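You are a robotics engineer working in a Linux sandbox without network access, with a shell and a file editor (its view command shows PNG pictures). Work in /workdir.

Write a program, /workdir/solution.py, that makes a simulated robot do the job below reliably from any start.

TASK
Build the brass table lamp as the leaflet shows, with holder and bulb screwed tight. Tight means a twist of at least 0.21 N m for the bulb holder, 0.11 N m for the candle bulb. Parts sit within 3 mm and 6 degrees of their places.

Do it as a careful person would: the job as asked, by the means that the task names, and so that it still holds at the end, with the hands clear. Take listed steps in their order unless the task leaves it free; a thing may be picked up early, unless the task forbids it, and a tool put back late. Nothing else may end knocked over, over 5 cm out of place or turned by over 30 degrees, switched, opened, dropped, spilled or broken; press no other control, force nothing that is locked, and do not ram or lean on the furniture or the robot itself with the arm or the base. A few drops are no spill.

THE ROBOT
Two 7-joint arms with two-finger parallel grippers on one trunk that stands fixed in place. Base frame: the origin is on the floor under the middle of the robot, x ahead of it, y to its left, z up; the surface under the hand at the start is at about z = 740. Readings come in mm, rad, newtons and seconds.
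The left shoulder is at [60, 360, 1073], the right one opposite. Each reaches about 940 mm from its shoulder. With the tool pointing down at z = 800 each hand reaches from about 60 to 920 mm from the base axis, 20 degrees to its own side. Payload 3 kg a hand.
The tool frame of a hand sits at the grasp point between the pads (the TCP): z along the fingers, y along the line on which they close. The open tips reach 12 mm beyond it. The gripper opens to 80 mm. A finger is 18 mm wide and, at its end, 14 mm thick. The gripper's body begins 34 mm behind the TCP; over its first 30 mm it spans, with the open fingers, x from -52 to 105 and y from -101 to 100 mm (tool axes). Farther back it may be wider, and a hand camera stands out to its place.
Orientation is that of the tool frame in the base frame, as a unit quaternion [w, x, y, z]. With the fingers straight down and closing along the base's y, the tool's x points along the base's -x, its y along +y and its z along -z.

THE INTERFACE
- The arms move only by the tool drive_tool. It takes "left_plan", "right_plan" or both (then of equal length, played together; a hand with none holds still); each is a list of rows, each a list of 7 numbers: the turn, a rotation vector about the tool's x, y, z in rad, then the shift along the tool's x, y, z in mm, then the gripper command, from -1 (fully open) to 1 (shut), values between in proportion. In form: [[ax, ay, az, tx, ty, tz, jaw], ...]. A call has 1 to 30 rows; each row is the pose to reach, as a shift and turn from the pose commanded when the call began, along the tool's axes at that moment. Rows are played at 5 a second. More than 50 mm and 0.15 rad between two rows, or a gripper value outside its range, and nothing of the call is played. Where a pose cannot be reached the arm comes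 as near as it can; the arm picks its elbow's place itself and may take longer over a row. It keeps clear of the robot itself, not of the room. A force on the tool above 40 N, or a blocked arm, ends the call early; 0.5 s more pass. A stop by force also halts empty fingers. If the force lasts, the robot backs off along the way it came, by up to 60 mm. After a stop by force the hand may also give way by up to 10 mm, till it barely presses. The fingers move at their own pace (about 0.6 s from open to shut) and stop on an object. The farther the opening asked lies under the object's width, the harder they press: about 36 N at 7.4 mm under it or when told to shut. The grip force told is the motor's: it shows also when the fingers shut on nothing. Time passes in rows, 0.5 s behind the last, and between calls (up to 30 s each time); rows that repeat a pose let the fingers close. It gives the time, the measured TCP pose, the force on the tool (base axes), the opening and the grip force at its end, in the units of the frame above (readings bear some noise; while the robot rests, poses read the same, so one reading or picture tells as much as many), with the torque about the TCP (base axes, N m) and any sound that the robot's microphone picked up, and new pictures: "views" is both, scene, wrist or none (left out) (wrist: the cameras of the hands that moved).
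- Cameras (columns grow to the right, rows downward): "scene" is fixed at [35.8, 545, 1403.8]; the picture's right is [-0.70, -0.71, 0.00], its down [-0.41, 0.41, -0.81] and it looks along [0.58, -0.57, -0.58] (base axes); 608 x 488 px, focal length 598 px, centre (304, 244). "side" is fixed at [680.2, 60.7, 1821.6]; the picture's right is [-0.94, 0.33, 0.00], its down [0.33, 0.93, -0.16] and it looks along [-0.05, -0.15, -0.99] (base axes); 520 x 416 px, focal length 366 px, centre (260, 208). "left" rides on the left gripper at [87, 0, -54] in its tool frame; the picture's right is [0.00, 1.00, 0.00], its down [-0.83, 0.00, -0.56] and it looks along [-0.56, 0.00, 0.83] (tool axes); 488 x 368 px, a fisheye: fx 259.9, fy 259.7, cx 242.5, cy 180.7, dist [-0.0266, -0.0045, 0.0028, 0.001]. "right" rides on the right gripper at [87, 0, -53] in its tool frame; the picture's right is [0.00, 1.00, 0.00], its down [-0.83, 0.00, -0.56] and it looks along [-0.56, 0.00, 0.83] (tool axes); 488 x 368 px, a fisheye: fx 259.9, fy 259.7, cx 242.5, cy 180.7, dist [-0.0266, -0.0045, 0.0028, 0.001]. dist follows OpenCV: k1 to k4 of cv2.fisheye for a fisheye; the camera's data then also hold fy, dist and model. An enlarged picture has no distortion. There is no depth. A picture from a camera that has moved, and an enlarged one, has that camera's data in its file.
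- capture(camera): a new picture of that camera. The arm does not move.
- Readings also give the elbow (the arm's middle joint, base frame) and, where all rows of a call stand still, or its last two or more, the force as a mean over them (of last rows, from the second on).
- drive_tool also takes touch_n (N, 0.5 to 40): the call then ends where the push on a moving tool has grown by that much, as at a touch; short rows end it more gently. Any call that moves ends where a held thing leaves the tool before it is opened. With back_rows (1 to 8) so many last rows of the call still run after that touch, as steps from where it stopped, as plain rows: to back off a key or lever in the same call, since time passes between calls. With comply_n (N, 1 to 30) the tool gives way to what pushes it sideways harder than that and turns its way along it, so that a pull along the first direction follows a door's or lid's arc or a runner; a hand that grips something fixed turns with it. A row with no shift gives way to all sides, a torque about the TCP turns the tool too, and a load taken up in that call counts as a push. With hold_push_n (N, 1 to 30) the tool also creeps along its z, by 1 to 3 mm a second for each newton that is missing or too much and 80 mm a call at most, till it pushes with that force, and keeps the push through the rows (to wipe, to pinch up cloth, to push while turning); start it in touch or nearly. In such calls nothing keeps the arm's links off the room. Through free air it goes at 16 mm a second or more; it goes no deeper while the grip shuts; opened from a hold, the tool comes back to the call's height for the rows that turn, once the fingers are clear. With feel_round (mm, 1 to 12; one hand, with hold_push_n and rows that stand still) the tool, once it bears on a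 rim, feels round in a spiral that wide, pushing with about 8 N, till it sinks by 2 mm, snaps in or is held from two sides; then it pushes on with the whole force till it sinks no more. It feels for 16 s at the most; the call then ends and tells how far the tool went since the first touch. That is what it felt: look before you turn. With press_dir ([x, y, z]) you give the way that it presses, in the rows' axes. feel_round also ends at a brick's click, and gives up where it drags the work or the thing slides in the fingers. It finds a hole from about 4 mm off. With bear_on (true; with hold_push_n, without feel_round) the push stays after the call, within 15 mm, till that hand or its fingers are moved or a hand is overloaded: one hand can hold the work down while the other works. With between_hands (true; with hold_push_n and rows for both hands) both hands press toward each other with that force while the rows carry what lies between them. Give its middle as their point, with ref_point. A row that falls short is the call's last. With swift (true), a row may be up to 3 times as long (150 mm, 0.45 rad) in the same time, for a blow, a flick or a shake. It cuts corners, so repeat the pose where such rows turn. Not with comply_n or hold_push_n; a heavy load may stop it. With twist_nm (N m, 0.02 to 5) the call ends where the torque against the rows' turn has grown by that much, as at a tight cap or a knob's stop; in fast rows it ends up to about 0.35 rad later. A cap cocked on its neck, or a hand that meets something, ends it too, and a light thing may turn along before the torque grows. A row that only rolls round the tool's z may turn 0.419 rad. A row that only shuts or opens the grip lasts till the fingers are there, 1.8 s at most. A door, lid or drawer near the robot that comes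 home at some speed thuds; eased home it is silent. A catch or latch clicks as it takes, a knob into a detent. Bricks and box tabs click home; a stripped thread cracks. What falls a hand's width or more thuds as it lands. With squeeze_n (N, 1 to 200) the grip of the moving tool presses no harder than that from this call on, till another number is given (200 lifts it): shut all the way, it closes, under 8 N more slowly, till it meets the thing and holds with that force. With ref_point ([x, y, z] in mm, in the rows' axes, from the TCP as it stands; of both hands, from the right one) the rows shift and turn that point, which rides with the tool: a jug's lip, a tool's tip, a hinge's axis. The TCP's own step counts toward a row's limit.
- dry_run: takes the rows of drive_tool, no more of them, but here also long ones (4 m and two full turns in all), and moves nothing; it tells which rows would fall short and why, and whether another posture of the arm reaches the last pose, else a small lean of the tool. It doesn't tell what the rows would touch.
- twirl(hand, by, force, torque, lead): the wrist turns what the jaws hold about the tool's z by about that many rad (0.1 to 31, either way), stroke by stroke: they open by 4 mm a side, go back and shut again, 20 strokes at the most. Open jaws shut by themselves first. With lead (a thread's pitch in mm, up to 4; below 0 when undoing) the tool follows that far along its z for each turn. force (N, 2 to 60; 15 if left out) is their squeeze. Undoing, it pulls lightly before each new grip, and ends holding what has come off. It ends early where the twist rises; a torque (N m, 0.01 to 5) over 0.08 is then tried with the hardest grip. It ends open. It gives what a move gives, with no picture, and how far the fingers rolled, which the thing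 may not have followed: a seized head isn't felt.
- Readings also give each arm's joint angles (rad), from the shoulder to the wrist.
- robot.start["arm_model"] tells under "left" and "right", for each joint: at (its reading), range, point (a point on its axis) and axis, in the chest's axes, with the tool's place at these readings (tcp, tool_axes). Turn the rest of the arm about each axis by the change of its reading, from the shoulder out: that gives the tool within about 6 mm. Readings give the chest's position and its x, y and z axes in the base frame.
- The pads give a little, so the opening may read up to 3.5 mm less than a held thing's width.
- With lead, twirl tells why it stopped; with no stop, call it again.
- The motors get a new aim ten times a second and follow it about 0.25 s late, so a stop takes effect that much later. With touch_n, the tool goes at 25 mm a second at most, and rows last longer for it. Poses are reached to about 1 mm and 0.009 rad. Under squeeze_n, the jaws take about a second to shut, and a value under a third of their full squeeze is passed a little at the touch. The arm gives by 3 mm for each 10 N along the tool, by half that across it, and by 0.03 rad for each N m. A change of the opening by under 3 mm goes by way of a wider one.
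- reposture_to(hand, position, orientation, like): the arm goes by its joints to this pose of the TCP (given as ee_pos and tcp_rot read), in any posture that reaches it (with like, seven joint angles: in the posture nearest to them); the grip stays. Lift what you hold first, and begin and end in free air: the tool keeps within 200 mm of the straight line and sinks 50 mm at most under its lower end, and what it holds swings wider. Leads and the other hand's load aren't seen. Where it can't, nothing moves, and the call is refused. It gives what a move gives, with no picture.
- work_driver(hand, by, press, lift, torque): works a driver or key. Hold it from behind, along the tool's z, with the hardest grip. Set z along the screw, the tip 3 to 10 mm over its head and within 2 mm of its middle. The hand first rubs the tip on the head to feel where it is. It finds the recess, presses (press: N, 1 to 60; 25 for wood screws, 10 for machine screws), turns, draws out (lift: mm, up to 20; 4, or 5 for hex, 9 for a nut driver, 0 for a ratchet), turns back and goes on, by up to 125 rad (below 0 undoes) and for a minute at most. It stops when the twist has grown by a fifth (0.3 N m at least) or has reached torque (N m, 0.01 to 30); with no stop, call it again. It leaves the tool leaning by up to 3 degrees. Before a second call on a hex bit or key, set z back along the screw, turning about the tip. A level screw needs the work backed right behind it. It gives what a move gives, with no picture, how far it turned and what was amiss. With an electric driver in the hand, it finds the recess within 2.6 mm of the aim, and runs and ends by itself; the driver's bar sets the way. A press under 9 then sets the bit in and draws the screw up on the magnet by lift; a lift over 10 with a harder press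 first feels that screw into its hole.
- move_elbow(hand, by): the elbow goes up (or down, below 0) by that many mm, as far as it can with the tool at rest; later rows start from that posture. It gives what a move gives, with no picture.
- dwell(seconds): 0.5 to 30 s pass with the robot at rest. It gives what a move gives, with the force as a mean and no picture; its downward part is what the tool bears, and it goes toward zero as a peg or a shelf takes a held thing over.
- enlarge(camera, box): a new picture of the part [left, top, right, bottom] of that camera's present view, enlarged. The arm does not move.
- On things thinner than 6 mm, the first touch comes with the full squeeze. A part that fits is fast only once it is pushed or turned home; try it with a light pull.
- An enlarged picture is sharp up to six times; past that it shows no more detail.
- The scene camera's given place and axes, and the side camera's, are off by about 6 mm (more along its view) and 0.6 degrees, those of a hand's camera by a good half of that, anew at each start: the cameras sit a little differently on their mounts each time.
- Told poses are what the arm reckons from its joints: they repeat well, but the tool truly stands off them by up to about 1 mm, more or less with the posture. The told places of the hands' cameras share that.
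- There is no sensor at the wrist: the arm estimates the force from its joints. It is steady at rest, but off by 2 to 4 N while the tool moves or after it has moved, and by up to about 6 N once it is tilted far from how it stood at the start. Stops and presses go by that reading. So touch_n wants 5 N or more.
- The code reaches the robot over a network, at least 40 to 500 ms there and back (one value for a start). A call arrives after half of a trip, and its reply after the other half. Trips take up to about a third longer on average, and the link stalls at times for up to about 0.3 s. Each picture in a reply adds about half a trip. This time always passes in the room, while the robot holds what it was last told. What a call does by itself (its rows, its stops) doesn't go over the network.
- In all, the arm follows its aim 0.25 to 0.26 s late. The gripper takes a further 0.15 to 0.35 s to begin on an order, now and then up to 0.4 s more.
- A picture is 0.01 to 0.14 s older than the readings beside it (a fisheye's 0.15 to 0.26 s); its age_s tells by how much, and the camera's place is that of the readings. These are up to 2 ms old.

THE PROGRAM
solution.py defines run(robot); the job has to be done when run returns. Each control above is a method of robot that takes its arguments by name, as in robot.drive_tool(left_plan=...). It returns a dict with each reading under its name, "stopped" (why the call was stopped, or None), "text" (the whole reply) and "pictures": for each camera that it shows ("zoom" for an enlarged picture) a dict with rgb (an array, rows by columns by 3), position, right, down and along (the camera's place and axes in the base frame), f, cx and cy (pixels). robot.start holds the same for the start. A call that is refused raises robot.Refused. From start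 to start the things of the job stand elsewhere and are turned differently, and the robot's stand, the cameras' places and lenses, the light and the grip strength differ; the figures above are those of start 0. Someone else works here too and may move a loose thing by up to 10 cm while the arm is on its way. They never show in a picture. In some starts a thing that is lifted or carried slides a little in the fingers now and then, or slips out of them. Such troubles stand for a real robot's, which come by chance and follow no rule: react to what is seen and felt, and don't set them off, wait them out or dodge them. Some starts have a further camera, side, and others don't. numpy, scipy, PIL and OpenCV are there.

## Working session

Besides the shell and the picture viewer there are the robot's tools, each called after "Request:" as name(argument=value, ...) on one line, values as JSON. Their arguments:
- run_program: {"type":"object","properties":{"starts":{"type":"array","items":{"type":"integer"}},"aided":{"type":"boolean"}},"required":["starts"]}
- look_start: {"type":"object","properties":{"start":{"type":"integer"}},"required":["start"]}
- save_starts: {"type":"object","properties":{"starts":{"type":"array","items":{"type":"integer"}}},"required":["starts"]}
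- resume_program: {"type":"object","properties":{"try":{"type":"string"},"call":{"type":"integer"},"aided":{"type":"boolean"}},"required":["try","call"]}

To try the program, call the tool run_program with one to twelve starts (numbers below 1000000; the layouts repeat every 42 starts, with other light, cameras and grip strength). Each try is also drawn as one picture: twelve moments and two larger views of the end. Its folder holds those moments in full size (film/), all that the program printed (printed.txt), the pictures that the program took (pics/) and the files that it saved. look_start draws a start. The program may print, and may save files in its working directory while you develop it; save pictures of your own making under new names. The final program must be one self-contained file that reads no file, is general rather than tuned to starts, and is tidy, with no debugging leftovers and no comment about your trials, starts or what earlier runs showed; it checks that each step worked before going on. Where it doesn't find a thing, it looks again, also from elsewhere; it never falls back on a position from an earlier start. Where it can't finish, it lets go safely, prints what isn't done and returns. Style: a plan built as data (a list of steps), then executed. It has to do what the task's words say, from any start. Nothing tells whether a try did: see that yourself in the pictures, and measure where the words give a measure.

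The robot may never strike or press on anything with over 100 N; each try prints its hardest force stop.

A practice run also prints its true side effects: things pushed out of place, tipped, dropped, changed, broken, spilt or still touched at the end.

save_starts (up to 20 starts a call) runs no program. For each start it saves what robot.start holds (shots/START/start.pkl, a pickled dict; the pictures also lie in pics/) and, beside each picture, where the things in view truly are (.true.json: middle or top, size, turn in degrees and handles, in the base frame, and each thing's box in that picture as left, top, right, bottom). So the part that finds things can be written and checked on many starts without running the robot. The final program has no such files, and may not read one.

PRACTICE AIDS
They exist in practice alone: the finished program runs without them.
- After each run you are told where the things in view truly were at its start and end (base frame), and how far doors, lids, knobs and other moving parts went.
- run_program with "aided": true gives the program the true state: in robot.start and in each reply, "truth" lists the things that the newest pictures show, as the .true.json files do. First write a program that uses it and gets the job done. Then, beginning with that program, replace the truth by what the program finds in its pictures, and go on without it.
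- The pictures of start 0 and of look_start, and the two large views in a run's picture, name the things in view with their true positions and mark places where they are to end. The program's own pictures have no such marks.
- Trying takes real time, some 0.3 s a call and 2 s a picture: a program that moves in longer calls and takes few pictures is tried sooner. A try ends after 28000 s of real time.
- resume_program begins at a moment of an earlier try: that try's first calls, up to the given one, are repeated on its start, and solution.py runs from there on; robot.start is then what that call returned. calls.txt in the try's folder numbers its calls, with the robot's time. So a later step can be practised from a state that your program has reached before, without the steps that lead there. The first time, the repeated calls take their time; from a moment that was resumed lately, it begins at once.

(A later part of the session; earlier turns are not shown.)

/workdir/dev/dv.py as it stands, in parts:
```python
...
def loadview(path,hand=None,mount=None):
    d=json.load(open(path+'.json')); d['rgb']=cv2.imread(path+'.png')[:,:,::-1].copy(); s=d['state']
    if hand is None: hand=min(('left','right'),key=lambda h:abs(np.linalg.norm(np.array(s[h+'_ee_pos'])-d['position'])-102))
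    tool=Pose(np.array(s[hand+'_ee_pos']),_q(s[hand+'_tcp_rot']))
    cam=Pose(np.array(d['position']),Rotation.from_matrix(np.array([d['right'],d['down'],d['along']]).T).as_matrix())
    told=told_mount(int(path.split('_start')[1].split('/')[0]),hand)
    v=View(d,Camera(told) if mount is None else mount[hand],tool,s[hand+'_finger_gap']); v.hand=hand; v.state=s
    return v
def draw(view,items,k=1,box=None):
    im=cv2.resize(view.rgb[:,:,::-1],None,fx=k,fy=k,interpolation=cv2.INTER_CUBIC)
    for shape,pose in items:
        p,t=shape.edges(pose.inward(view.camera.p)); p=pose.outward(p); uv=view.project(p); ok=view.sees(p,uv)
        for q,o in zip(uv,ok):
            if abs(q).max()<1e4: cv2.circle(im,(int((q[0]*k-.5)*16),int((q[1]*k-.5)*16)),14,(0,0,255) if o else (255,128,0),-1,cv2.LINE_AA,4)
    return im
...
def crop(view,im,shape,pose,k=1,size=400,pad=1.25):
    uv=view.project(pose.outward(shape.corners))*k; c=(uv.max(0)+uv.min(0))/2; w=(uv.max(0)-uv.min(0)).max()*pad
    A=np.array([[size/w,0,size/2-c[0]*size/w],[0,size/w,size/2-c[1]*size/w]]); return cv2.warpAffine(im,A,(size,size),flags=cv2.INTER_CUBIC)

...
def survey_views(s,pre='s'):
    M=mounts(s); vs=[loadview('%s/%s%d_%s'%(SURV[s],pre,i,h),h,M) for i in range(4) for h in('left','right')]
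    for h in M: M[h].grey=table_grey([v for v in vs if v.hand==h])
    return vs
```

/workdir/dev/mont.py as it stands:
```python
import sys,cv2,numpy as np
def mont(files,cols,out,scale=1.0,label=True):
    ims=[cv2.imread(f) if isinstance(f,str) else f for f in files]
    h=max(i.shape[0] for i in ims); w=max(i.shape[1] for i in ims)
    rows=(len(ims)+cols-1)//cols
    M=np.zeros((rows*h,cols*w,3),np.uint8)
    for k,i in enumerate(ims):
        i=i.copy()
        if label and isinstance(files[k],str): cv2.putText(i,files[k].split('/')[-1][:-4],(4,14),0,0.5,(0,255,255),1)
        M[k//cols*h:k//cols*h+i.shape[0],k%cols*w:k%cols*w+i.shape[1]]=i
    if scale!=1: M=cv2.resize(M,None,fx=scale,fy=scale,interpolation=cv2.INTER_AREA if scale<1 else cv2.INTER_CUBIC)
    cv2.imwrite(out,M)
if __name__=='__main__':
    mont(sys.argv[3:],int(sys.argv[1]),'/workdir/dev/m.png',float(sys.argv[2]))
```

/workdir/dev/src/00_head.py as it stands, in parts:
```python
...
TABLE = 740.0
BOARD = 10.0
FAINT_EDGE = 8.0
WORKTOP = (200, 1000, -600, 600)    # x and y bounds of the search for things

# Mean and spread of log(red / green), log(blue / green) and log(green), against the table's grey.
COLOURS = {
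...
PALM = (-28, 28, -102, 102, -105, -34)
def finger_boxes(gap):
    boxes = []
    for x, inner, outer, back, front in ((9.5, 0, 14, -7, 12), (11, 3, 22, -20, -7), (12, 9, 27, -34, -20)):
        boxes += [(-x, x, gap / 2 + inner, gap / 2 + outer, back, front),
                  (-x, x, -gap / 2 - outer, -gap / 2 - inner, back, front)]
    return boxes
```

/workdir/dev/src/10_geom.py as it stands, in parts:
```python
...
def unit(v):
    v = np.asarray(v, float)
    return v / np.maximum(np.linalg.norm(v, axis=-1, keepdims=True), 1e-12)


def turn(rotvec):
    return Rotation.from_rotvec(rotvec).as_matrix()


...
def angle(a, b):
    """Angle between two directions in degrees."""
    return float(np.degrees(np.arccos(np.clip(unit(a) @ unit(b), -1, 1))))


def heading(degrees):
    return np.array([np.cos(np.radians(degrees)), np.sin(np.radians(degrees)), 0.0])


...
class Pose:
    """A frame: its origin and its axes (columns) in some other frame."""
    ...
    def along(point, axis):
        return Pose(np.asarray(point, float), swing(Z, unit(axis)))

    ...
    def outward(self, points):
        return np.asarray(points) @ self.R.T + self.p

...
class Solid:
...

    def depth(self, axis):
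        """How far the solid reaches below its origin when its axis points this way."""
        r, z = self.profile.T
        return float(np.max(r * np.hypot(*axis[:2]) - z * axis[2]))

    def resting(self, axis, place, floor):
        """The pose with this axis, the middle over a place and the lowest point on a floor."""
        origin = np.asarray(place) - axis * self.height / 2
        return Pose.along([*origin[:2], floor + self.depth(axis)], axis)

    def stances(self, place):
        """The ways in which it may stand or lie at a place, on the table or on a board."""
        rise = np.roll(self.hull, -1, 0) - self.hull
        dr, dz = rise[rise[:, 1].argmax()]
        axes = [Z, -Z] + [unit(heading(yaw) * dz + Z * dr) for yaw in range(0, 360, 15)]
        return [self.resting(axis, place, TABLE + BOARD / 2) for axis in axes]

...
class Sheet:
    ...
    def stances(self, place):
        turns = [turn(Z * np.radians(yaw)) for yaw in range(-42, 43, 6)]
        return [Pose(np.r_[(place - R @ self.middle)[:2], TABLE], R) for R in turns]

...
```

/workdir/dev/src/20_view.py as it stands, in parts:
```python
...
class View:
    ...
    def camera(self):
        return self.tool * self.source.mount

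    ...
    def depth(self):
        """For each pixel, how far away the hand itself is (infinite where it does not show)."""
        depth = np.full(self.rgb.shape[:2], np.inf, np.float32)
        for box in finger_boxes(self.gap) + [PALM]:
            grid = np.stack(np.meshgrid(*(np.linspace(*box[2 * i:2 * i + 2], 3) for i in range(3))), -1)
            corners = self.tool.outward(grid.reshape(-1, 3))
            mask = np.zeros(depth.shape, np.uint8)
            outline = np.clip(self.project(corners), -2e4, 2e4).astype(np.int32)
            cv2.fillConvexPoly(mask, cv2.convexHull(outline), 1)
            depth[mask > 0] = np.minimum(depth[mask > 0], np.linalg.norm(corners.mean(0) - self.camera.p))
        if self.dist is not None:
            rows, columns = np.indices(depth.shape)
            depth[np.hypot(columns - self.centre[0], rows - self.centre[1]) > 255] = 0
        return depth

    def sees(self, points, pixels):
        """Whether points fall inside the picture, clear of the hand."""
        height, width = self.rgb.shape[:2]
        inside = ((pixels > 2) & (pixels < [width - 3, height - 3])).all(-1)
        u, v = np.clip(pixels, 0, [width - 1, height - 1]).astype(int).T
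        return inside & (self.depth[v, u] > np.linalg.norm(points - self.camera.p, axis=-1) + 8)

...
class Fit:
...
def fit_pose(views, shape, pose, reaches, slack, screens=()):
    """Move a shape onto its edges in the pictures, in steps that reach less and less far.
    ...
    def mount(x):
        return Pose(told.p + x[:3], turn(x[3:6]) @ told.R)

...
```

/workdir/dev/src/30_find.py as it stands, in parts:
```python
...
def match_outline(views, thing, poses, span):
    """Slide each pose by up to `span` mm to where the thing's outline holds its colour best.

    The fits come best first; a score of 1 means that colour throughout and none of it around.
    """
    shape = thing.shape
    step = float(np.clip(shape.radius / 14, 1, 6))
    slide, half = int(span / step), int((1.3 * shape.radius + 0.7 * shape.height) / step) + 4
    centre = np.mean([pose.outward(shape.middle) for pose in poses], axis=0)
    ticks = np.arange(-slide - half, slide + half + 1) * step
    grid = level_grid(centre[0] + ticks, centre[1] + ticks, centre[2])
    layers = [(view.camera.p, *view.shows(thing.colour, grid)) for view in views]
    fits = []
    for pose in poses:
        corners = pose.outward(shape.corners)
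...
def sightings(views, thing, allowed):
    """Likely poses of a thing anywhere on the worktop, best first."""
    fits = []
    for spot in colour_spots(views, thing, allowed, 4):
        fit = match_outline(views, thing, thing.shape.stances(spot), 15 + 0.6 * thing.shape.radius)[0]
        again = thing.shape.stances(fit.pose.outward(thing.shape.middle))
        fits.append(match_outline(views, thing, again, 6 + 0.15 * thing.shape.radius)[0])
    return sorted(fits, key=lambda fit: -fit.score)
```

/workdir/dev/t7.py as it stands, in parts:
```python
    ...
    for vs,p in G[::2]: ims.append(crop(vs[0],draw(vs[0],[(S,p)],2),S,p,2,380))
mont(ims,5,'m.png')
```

View /workdir/dev/m.png

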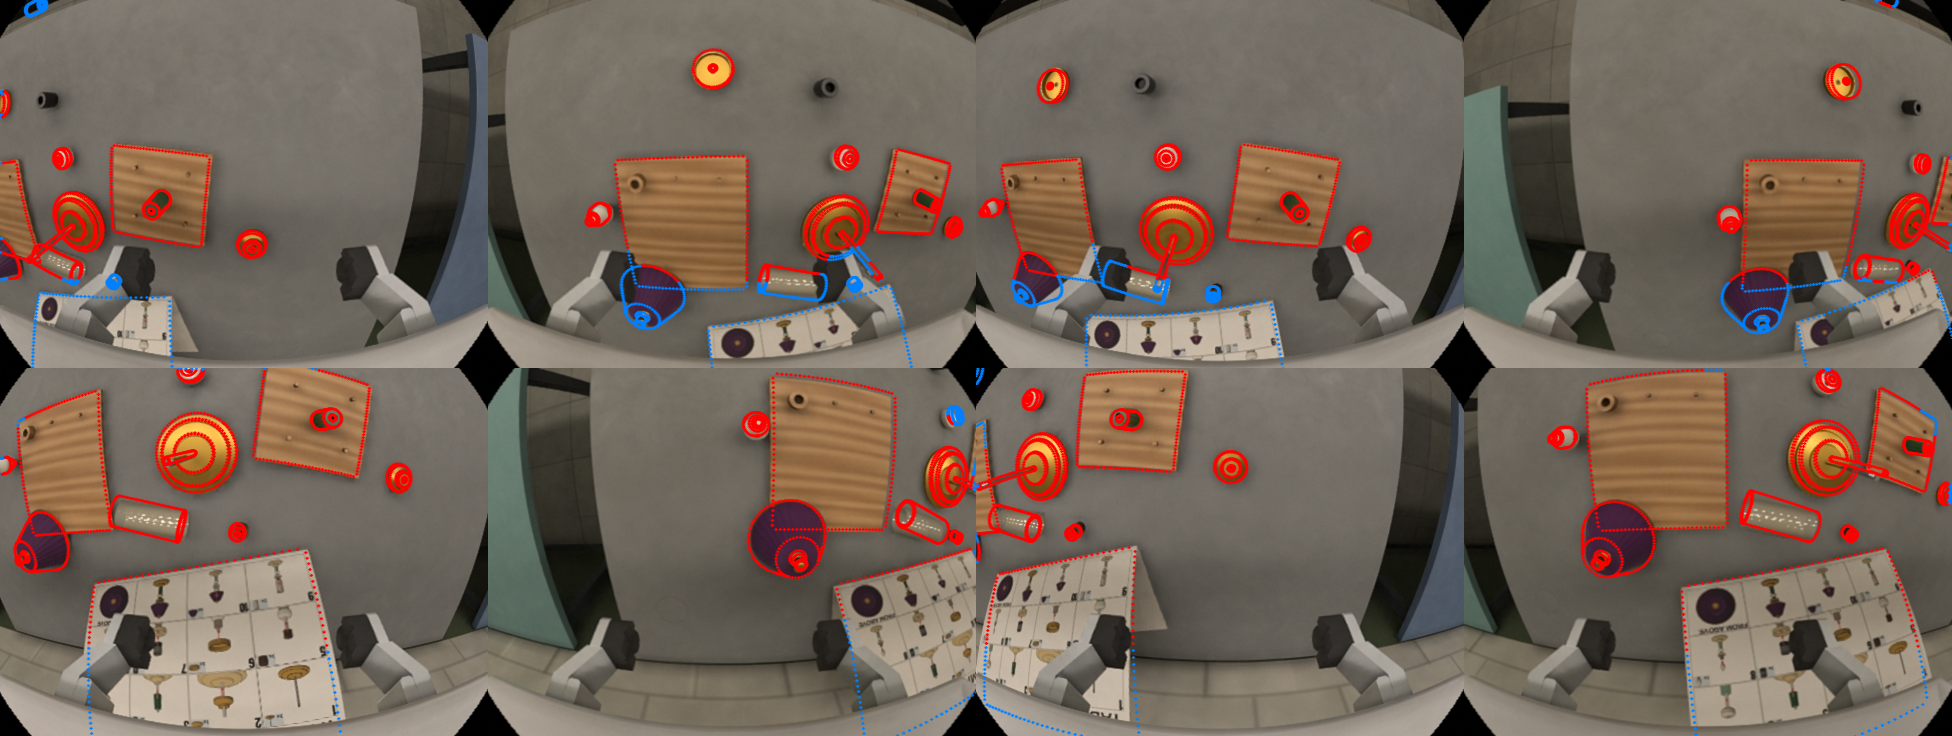

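```bash
cd /workdir/dev; python3 - <<'EOF'
s=open('src/20_view.py').read()
a=s.index("        depth = np.full(self.rgb.shape[:2], np.inf, np.float32)"); b=s.index("    def sees(")
s=s[:a]+'''        rows, columns = np.indices(self.rgb.shape[:2])
        pixels = np.stack([columns, rows], -1)[::2, ::2] + 1.0
        rays = self.rays(pixels) @ self.tool.R + 1e-9
        depth = np.full(rays.shape[:2], np.inf, np.float32)
        for box in finger_boxes(self.gap) + [PALM]:
            low, high = ((np.array(box[end::2]) - self.source.mount.p) / rays for end in (0, 1))
            enter, leave = np.minimum(low, high).max(-1), np.maximum(low, high).min(-1)
            depth = np.where((enter < leave) & (enter > 0), np.minimum(depth, enter), depth)
        if self.dist is not None:
            depth[np.linalg.norm(pixels - self.centre, axis=-1) > 255] = 0
        return cv2.erode(depth[rows // 2, columns // 2], np.ones((5, 5)))

'''+s[b:]
open('src/20_view.py','w').write(s)
s=open('src/00_head.py').read().replace("(200, 1000, -600, 600)","(230, 1000, -580, 580)"); open('src/00_head.py','w').write(s)
s=open('src/10_geom.py').read()
s=s.replace('''    def depth(self, axis):''','''    def flipped(self, pose):
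        """The same place, end for end."""
        return Pose.along(pose.outward(2 * self.middle), -pose.axis)

    def depth(self, axis):''')
open('src/10_geom.py','w').write(s)
s=open('src/30_find.py').read()
s=s.replace("np.clip(shape.radius / 14, 1, 6)","np.clip(shape.radius / 14, 1.4, 6)")
s=s.replace("match_outline(views, thing, thing.shape.stances(spot), 15","match_outline(views, thing, thing.shape.stances(spot)[::2], 15")
s+='''

def supported(shape):
    """Conditions for a part whose lowest point is about at the height of table and boards."""
    def slack(pose):
        lowest = pose.p[2] - shape.depth(pose.axis)
        return np.array([[0, 0, 0.1, 0, 0, 0]]), np.array([0.1 * (TABLE + BOARD / 2 - lowest)])
    return slack


def identify(views, thing, place, screens=()):
    """The pose of a part that close views show near a place, however it stands or lies."""
    shape = thing.shape
    leaning = [shape.resting(unit(Z + 0.25 * heading(yaw)), place, TABLE) for yaw in range(0, 360, 60)]
    poses = [fit.pose for fit in match_outline(views, thing, shape.stances(place) + leaning, 25)[:12]]
    fits = [fit_pose(views, shape, pose, ROUGH, supported(shape), screens) for pose in poses]
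    poses = [fit.pose for fit in sorted(fits, key=lambda fit: -fit.score)[:3]]
    fits = [fit_pose(views, shape, either, FINE, supported(shape), screens)
            for pose in poses for either in (pose, shape.flipped(pose))]
    return max(fits, key=lambda fit: fit.score)
'''
open('src/30_find.py','w').write(s)
s=open('src/00_head.py').read().replace("FAINT_EDGE = 8.0\n","FAINT_EDGE = 8.0\nROUGH = (4, 3, 2, 1.5, 1)\nFINE = (2, 1.5, 1, 0.7, 0.5, 0.4, 0.3, 0.3)\n"); open('src/00_head.py','w').write(s)
EOF
cat > t13.py <<'EOF'
from dv import *
GT=pickle.load(open('gt.pkl','rb')); rng=np.random.default_rng(0)
PARTS=[COLLAR,COLUMN,BEAD,SLEEVE,CUP,HOLDER,BULB,CHIMNEY,SHADE]
for s in (2,13,18,20):
    M={v.hand:v.source for v in survey_views(s)}
    for th in PARTS:
        n=th.name.split()[-1]; g=Pose(*GT[s][n]); m=th.shape.middle; o=[]
        for i in (0,1):
            v=loadview('../runs/013_start%d/p_%s_%d'%(s,n,i),mount=M); t0=time.time(); c=g.outward(m)+rng.uniform(-8,8,3)
            f=identify([v],th,c); fl=fit_pose([v],th.shape,th.shape.flipped(f.pose),FINE,supported(th.shape))
            o.append('e%.1f a%.0f s%.2f flip%.2f col%.2f'%(np.linalg.norm(f.pose.outward(m)-g.outward(m)),angle(f.pose.axis,g.axis),f.score,fl.score,match_outline([v],th,[f.pose],0)[0].score))
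        t=time.time()-t0; w=[]
        for ot in PARTS:
            if ot is not th and (ot.colour==th.colour or {ot.colour,th.colour}<={'brown','black'} or {ot.colour,th.colour}<={'white','glass'}):
                f=identify([v],ot,c); w.append('%s %.2f/%.2f'%(ot.name,f.score,match_outline([v],ot,[f.pose],0)[0].score))
        print(s,n,int(angle(g.axis,Z)),o,'%.1fs'%t,w)
EOF
export OMP_NUM_THREADS=1 OPENBLAS_NUM_THREADS=1; time python3 t13.py
```

```text
2 collar 0 ['e1.8 a0 s0.68 flip0.21 col0.86', 'e1.6 a0 s0.68 flip0.21 col0.87'] 0.3s ['cup 0.20/0.65']
2 column 92 ['e2.5 a5 s0.58 flip0.33 col0.90', 'e1.9 a5 s0.73 flip0.34 col0.90'] 0.3s []
2 bead 0 ['e1.0 a0 s0.73 flip0.58 col0.77', 'e1.3 a0 s0.73 flip0.59 col0.75'] 0.3s ['bulb 0.53/0.73', 'chimney 0.13/0.10']
2 sleeve 0 ['e0.5 a0 s0.77 flip0.59 col0.73', 'e0.8 a0 s0.81 flip0.63 col0.70'] 0.3s ['bulb holder 0.12/0.13']
2 cup 0 ['e1.6 a0 s0.72 flip0.35 col0.85', 'e1.2 a0 s0.70 flip0.35 col0.85'] 0.3s ['collar 0.22/0.70']
2 holder 89 ['e1.8 a172 s0.60 flip0.42 col0.70', 'e1.2 a8 s0.61 flip0.59 col0.58'] 0.4s ['sleeve 0.29/0.02']
2 bulb 0 ['e1.8 a0 s0.68 flip0.39 col0.81', 'e1.0 a0 s0.68 flip0.41 col0.80'] 0.3s ['bead 0.21/0.70', 'chimney 0.48/-0.06']
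2 chimney 0 ['e1.4 a0 s0.78 flip0.78 col0.78', 'e1.1 a0 s0.76 flip0.75 col0.79'] 0.3s ['bead 0.10/0.01', 'bulb 0.10/0.02']
2 shade 7 ['e4.2 a1 s0.38 flip0.02 col0.80', 'e4.2 a1 s0.37 flip0.01 col0.81'] 0.3s []
13 collar 0 ['e1.4 a0 s0.64 flip0.26 col0.87', 'e3.3 a1 s0.67 flip0.25 col0.87'] 0.3s ['cup 0.10/0.57']
13 column 0 ['e2.1 a0 s0.75 flip0.31 col0.91', 'e0.8 a0 s0.80 flip0.29 col0.91'] 0.3s []
13 bead 0 ['e1.9 a0 s0.71 flip0.56 col0.66', 'e1.5 a0 s0.73 flip0.59 col0.67'] 0.3s ['bulb 0.28/0.65', 'chimney 0.17/0.01']
13 sleeve 0 ['e1.2 a0 s0.76 flip0.58 col0.72', 'e2.1 a0 s0.73 flip0.56 col0.73'] 0.3s ['bulb holder 0.13/0.08']
13 cup 18 ['e3.5 a1 s0.56 flip0.33 col0.87', 'e1.6 a1 s0.61 flip0.36 col0.88'] 0.3s ['collar 0.32/0.56']
13 holder 0 ['e1.0 a2 s0.55 flip0.35 col0.77', 'e2.5 a2 s0.53 flip0.36 col0.77'] 0.4s ['sleeve 0.26/0.01']
13 bulb 0 ['e1.8 a0 s0.63 flip0.38 col0.76', 'e2.2 a0 s0.64 flip0.39 col0.77'] 0.3s ['bead 0.23/0.67', 'chimney 0.11/0.02']
13 chimney 0 ['e1.3 a180 s0.76 flip0.75 col0.81', 'e2.5 a180 s0.71 flip0.71 col0.82'] 0.3s ['bead 0.15/0.01', 'bulb 0.13/-0.00']
13 shade 0 ['e6.8 a1 s0.36 flip0.03 col0.79', 'e6.7 a1 s0.35 flip0.03 col0.79'] 0.3s []
18 collar 0 ['e1.5 a0 s0.57 flip0.20 col0.85', 'e1.1 a0 s0.61 flip0.21 col0.87'] 0.3s ['cup 0.18/0.66']
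18 column 0 ['e0.6 a0 s0.70 flip0.29 col0.89', 'e1.9 a0 s0.65 flip0.29 col0.89'] 0.3s []
18 bead 0 ['e1.6 a0 s0.73 flip0.58 col0.71', 'e2.2 a0 s0.73 flip0.60 col0.76'] 0.3s ['bulb 0.54/0.75', 'chimney 0.23/0.01']
18 sleeve 0 ['e1.3 a0 s0.77 flip0.59 col0.69', 'e1.0 a0 s0.74 flip0.57 col0.70'] 0.3s ['bulb holder 0.13/0.14']
18 cup 0 ['e1.7 a0 s0.61 flip0.34 col0.85', 'e2.3 a2 s0.47 flip0.33 col0.84'] 0.3s ['collar 0.27/0.70']
18 holder 0 ['e0.5 a2 s0.53 flip0.32 col0.46', 'e1.5 a2 s0.48 flip0.34 col0.48'] 0.4s ['sleeve 0.20/0.40']
18 bulb 0 ['e0.3 a0 s0.66 flip0.39 col0.72', 'e0.6 a0 s0.64 flip0.40 col0.74'] 0.4s ['bead 0.22/0.66', 'chimney 0.09/0.03']
18 chimney 90 ['e3.1 a3 s0.31 flip0.30 col0.71', 'e2.7 a177 s0.42 flip0.42 col0.71'] 0.3s ['bead 0.27/0.10', 'bulb 0.11/0.24']
18 shade 4 ['e1.9 a1 s0.49 flip0.04 col0.76', 'e2.3 a1 s0.51 flip0.04 col0.76'] 0.3s []
20 collar 0 ['e1.7 a0 s0.65 flip0.23 col0.86', 'e1.0 a0 s0.64 flip0.23 col0.87'] 0.3s ['cup 0.09/0.60']
20 column 91 ['e0.7 a173 s0.59 flip0.34 col0.89', 'e17.9 a172 s0.44 flip0.29 col0.80'] 0.3s []
20 bead 88 ['e1.4 a177 s0.56 flip0.49 col0.69', 'e0.9 a3 s0.54 flip0.43 col0.70'] 0.3s ['bulb 0.39/0.66', 'chimney 0.15/-0.03']
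20 sleeve 0 ['e2.3 a0 s0.70 flip0.54 col0.73', 'e2.5 a0 s0.68 flip0.52 col0.73'] 0.3s ['bulb holder 0.11/0.08']
20 cup 0 ['e2.0 a4 s0.38 flip0.29 col0.84', 'e1.7 a0 s0.61 flip0.32 col0.85'] 0.3s ['collar 0.32/0.76']
20 holder 0 ['e0.5 a2 s0.57 flip0.33 col0.54', 'e1.9 a2 s0.55 flip0.31 col0.61'] 0.4s ['sleeve 0.22/0.24']
20 bulb 0 ['e0.8 a0 s0.63 flip0.39 col0.78', 'e1.5 a0 s0.64 flip0.39 col0.77'] 0.3s ['bead 0.23/0.67', 'chimney 0.07/0.02']
20 chimney 0 ['e1.4 a180 s0.68 flip0.67 col0.84', 'e1.8 a180 s0.67 flip0.67 col0.85'] 0.3s ['bead 0.10/0.01', 'bulb 0.14/0.01']
20 shade 7 ['e7.1 a7 s0.20 flip0.01 col0.75', 'e3.6 a1 s0.34 flip0.01 col0.79'] 0.3s []
real	0m33.412s
user	0m32.308s
sys	0m1.104s
```

```bash
cd /workdir/dev; python3 - <<'EOF'
s=open('src/30_find.py').read()
a=s.index("def identify(")
s=s[:a]+'''def polish(views, shape, pose, slack, screens=()):
    """The best fit near a pose. Jolts shake it loose from edges that merely run near the right ones."""
    best = fit_pose(views, shape, pose, FINE, slack, screens)
    sight = pose.p - views[0].camera.p
    size = np.clip(shape.radius / 20, 0.7, 2)
    for jolt in np.random.default_rng(0).normal(size=(12, 7)):
        R = turn(0.04 * jolt[:3]) @ best.pose.R
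        middle = best.pose.outward(shape.middle) + size * jolt[3:6] + 0.02 * jolt[6] * sight
        fit = fit_pose(views, shape, Pose(middle - R @ shape.middle, R), FINE, slack, screens)
        best = max(best, fit, key=lambda fit: fit.score)
    return best


def identify(views, thing, place, screens=()):
    """The pose of a part that close views show near a place, however it stands or lies."""
    shape, slack = thing.shape, supported(thing.shape)
    leaning = [shape.resting(unit(Z + 0.25 * heading(yaw)), place, TABLE) for yaw in range(0, 360, 60)]
    poses = [fit.pose for fit in match_outline(views, thing, shape.stances(place) + leaning, 25)[:14]]
    fits = [fit_pose(views, shape, pose, ROUGH, slack, screens) for pose in poses]
    pose = max(fits, key=lambda fit: fit.score).pose
    fits = [polish(views, shape, either, slack, screens) for either in (pose, shape.flipped(pose))]
    return max(fits, key=lambda fit: fit.score)
'''
open('src/30_find.py','w').write(s)
s=open('t13.py').read()
s=s.replace("for s in (2,13,18,20):","ims=[]\nfor s in (2,13,18,20):").replace("            o.append(","            if (s,n) in((2,'holder'),(18,'chimney'),(20,'column'),(20,'shade'),(18,'holder')): ims.append(crop(v,draw(v,[(th.shape,f.pose)],2),th.shape,f.pose,2,380,1.1))\n            o.append(")
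s=s.replace("        print(s,n,","        if n in sys.argv[1:]: print(s,n,")
s+="mont(ims,5,'m.png')\n"
open('t13.py','w').write(s)
EOF
export OMP_NUM_THREADS=1 OPENBLAS_NUM_THREADS=1; time python3 t13.py shade cup holder chimney column bead
```

```text
2 column 92 ['e2.5 a5 s0.59 flip0.34 col0.90', 'e1.9 a5 s0.72 flip0.34 col0.89'] 0.6s []
2 bead 0 ['e1.1 a0 s0.73 flip0.58 col0.77', 'e1.2 a0 s0.73 flip0.58 col0.75'] 0.6s ['bulb 0.54/0.74', 'chimney 0.16/0.02']
2 cup 0 ['e1.5 a0 s0.73 flip0.34 col0.85', 'e1.1 a0 s0.71 flip0.34 col0.85'] 0.6s ['collar 0.28/0.66']
2 holder 89 ['e1.7 a172 s0.60 flip0.42 col0.70', 'e1.2 a8 s0.61 flip0.59 col0.58'] 0.8s ['sleeve 0.30/0.02']
2 chimney 0 ['e1.4 a180 s0.78 flip0.78 col0.78', 'e1.1 a0 s0.76 flip0.76 col0.79'] 0.6s ['bead 0.20/0.01', 'bulb 0.16/0.01']
2 shade 7 ['e3.6 a0 s0.66 flip0.01 col0.78', 'e2.3 a0 s0.60 flip0.01 col0.78'] 0.6s []
13 column 0 ['e2.1 a0 s0.76 flip0.31 col0.91', 'e0.8 a0 s0.81 flip0.29 col0.90'] 0.6s []
13 bead 0 ['e1.9 a0 s0.71 flip0.58 col0.66', 'e1.5 a0 s0.73 flip0.59 col0.67'] 0.6s ['bulb 0.40/0.64', 'chimney 0.45/-0.30']
13 cup 18 ['e3.5 a1 s0.56 flip0.33 col0.87', 'e1.6 a1 s0.61 flip0.36 col0.88'] 0.6s ['collar 0.31/0.39']
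13 holder 0 ['e1.0 a2 s0.56 flip0.35 col0.77', 'e2.4 a2 s0.54 flip0.35 col0.77'] 0.8s ['sleeve 0.32/0.01']
13 chimney 0 ['e1.3 a180 s0.76 flip0.75 col0.81', 'e2.5 a180 s0.71 flip0.71 col0.82'] 0.6s ['bead 0.13/0.00', 'bulb 0.16/-0.01']
13 shade 0 ['e1.2 a0 s0.51 flip0.04 col0.78', 'e1.2 a0 s0.54 flip0.03 col0.76'] 0.6s []
18 column 0 ['e0.6 a0 s0.70 flip0.28 col0.88', 'e1.9 a0 s0.67 flip0.30 col0.89'] 0.6s []
18 bead 0 ['e1.6 a0 s0.73 flip0.59 col0.71', 'e2.2 a0 s0.73 flip0.59 col0.76'] 0.6s ['bulb 0.55/0.75', 'chimney 0.40/0.05']
18 cup 0 ['e1.6 a0 s0.72 flip0.33 col0.85', 'e1.9 a0 s0.70 flip0.35 col0.85'] 0.6s ['collar 0.33/0.75']
18 holder 0 ['e0.5 a2 s0.53 flip0.31 col0.46', 'e1.5 a2 s0.49 flip0.33 col0.48'] 0.9s ['sleeve 0.24/0.41']
18 chimney 90 ['e3.2 a3 s0.36 flip0.34 col0.70', 'e2.7 a177 s0.42 flip0.42 col0.70'] 0.5s ['bead 0.30/0.07', 'bulb 0.11/0.22']
18 shade 4 ['e1.9 a1 s0.50 flip0.03 col0.75', 'e2.4 a1 s0.53 flip0.03 col0.76'] 0.6s []
20 column 91 ['e1.1 a173 s0.67 flip0.34 col0.89', 'e18.6 a172 s0.45 flip0.28 col0.79'] 0.6s []
20 bead 88 ['e1.4 a3 s0.50 flip0.48 col0.69', 'e0.9 a3 s0.55 flip0.43 col0.71'] 0.6s ['bulb 0.32/0.67', 'chimney 0.25/-0.09']
20 cup 0 ['e1.6 a0 s0.65 flip0.29 col0.85', 'e1.7 a0 s0.63 flip0.32 col0.85'] 0.6s ['collar 0.34/0.76']
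20 holder 0 ['e0.4 a2 s0.59 flip0.32 col0.54', 'e1.9 a2 s0.55 flip0.33 col0.61'] 0.8s ['sleeve 0.22/0.25']
20 chimney 0 ['e1.5 a0 s0.69 flip0.68 col0.84', 'e1.8 a180 s0.68 flip0.67 col0.84'] 0.6s ['bead 0.14/0.01', 'bulb 0.17/0.01']
20 shade 7 ['e17.7 a120 s0.24 flip0.02 col0.63', 'e3.0 a1 s0.49 flip0.01 col0.78'] 0.6s []
real	1m6.057s
user	1m4.903s
sys	0m1.160s
```

View /workdir/dev/m.png

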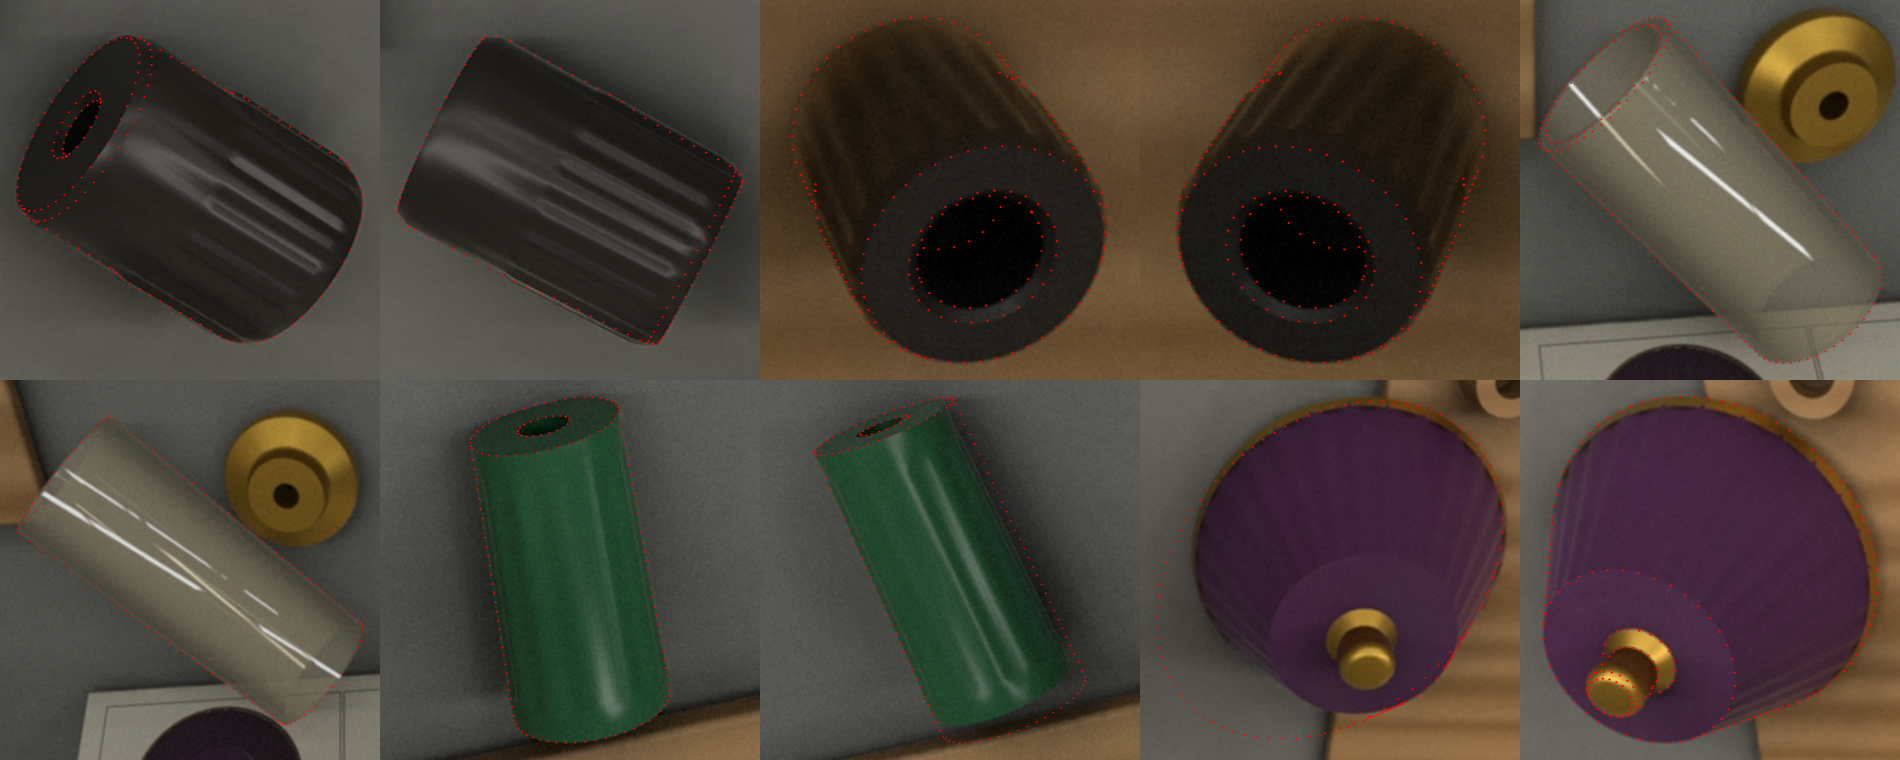

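```bash
cd /workdir/dev; python3 mont.py 4 1 ../runs/007_start1/{chimney,shade}_{under,own}.png
```

```text
(no output)
```

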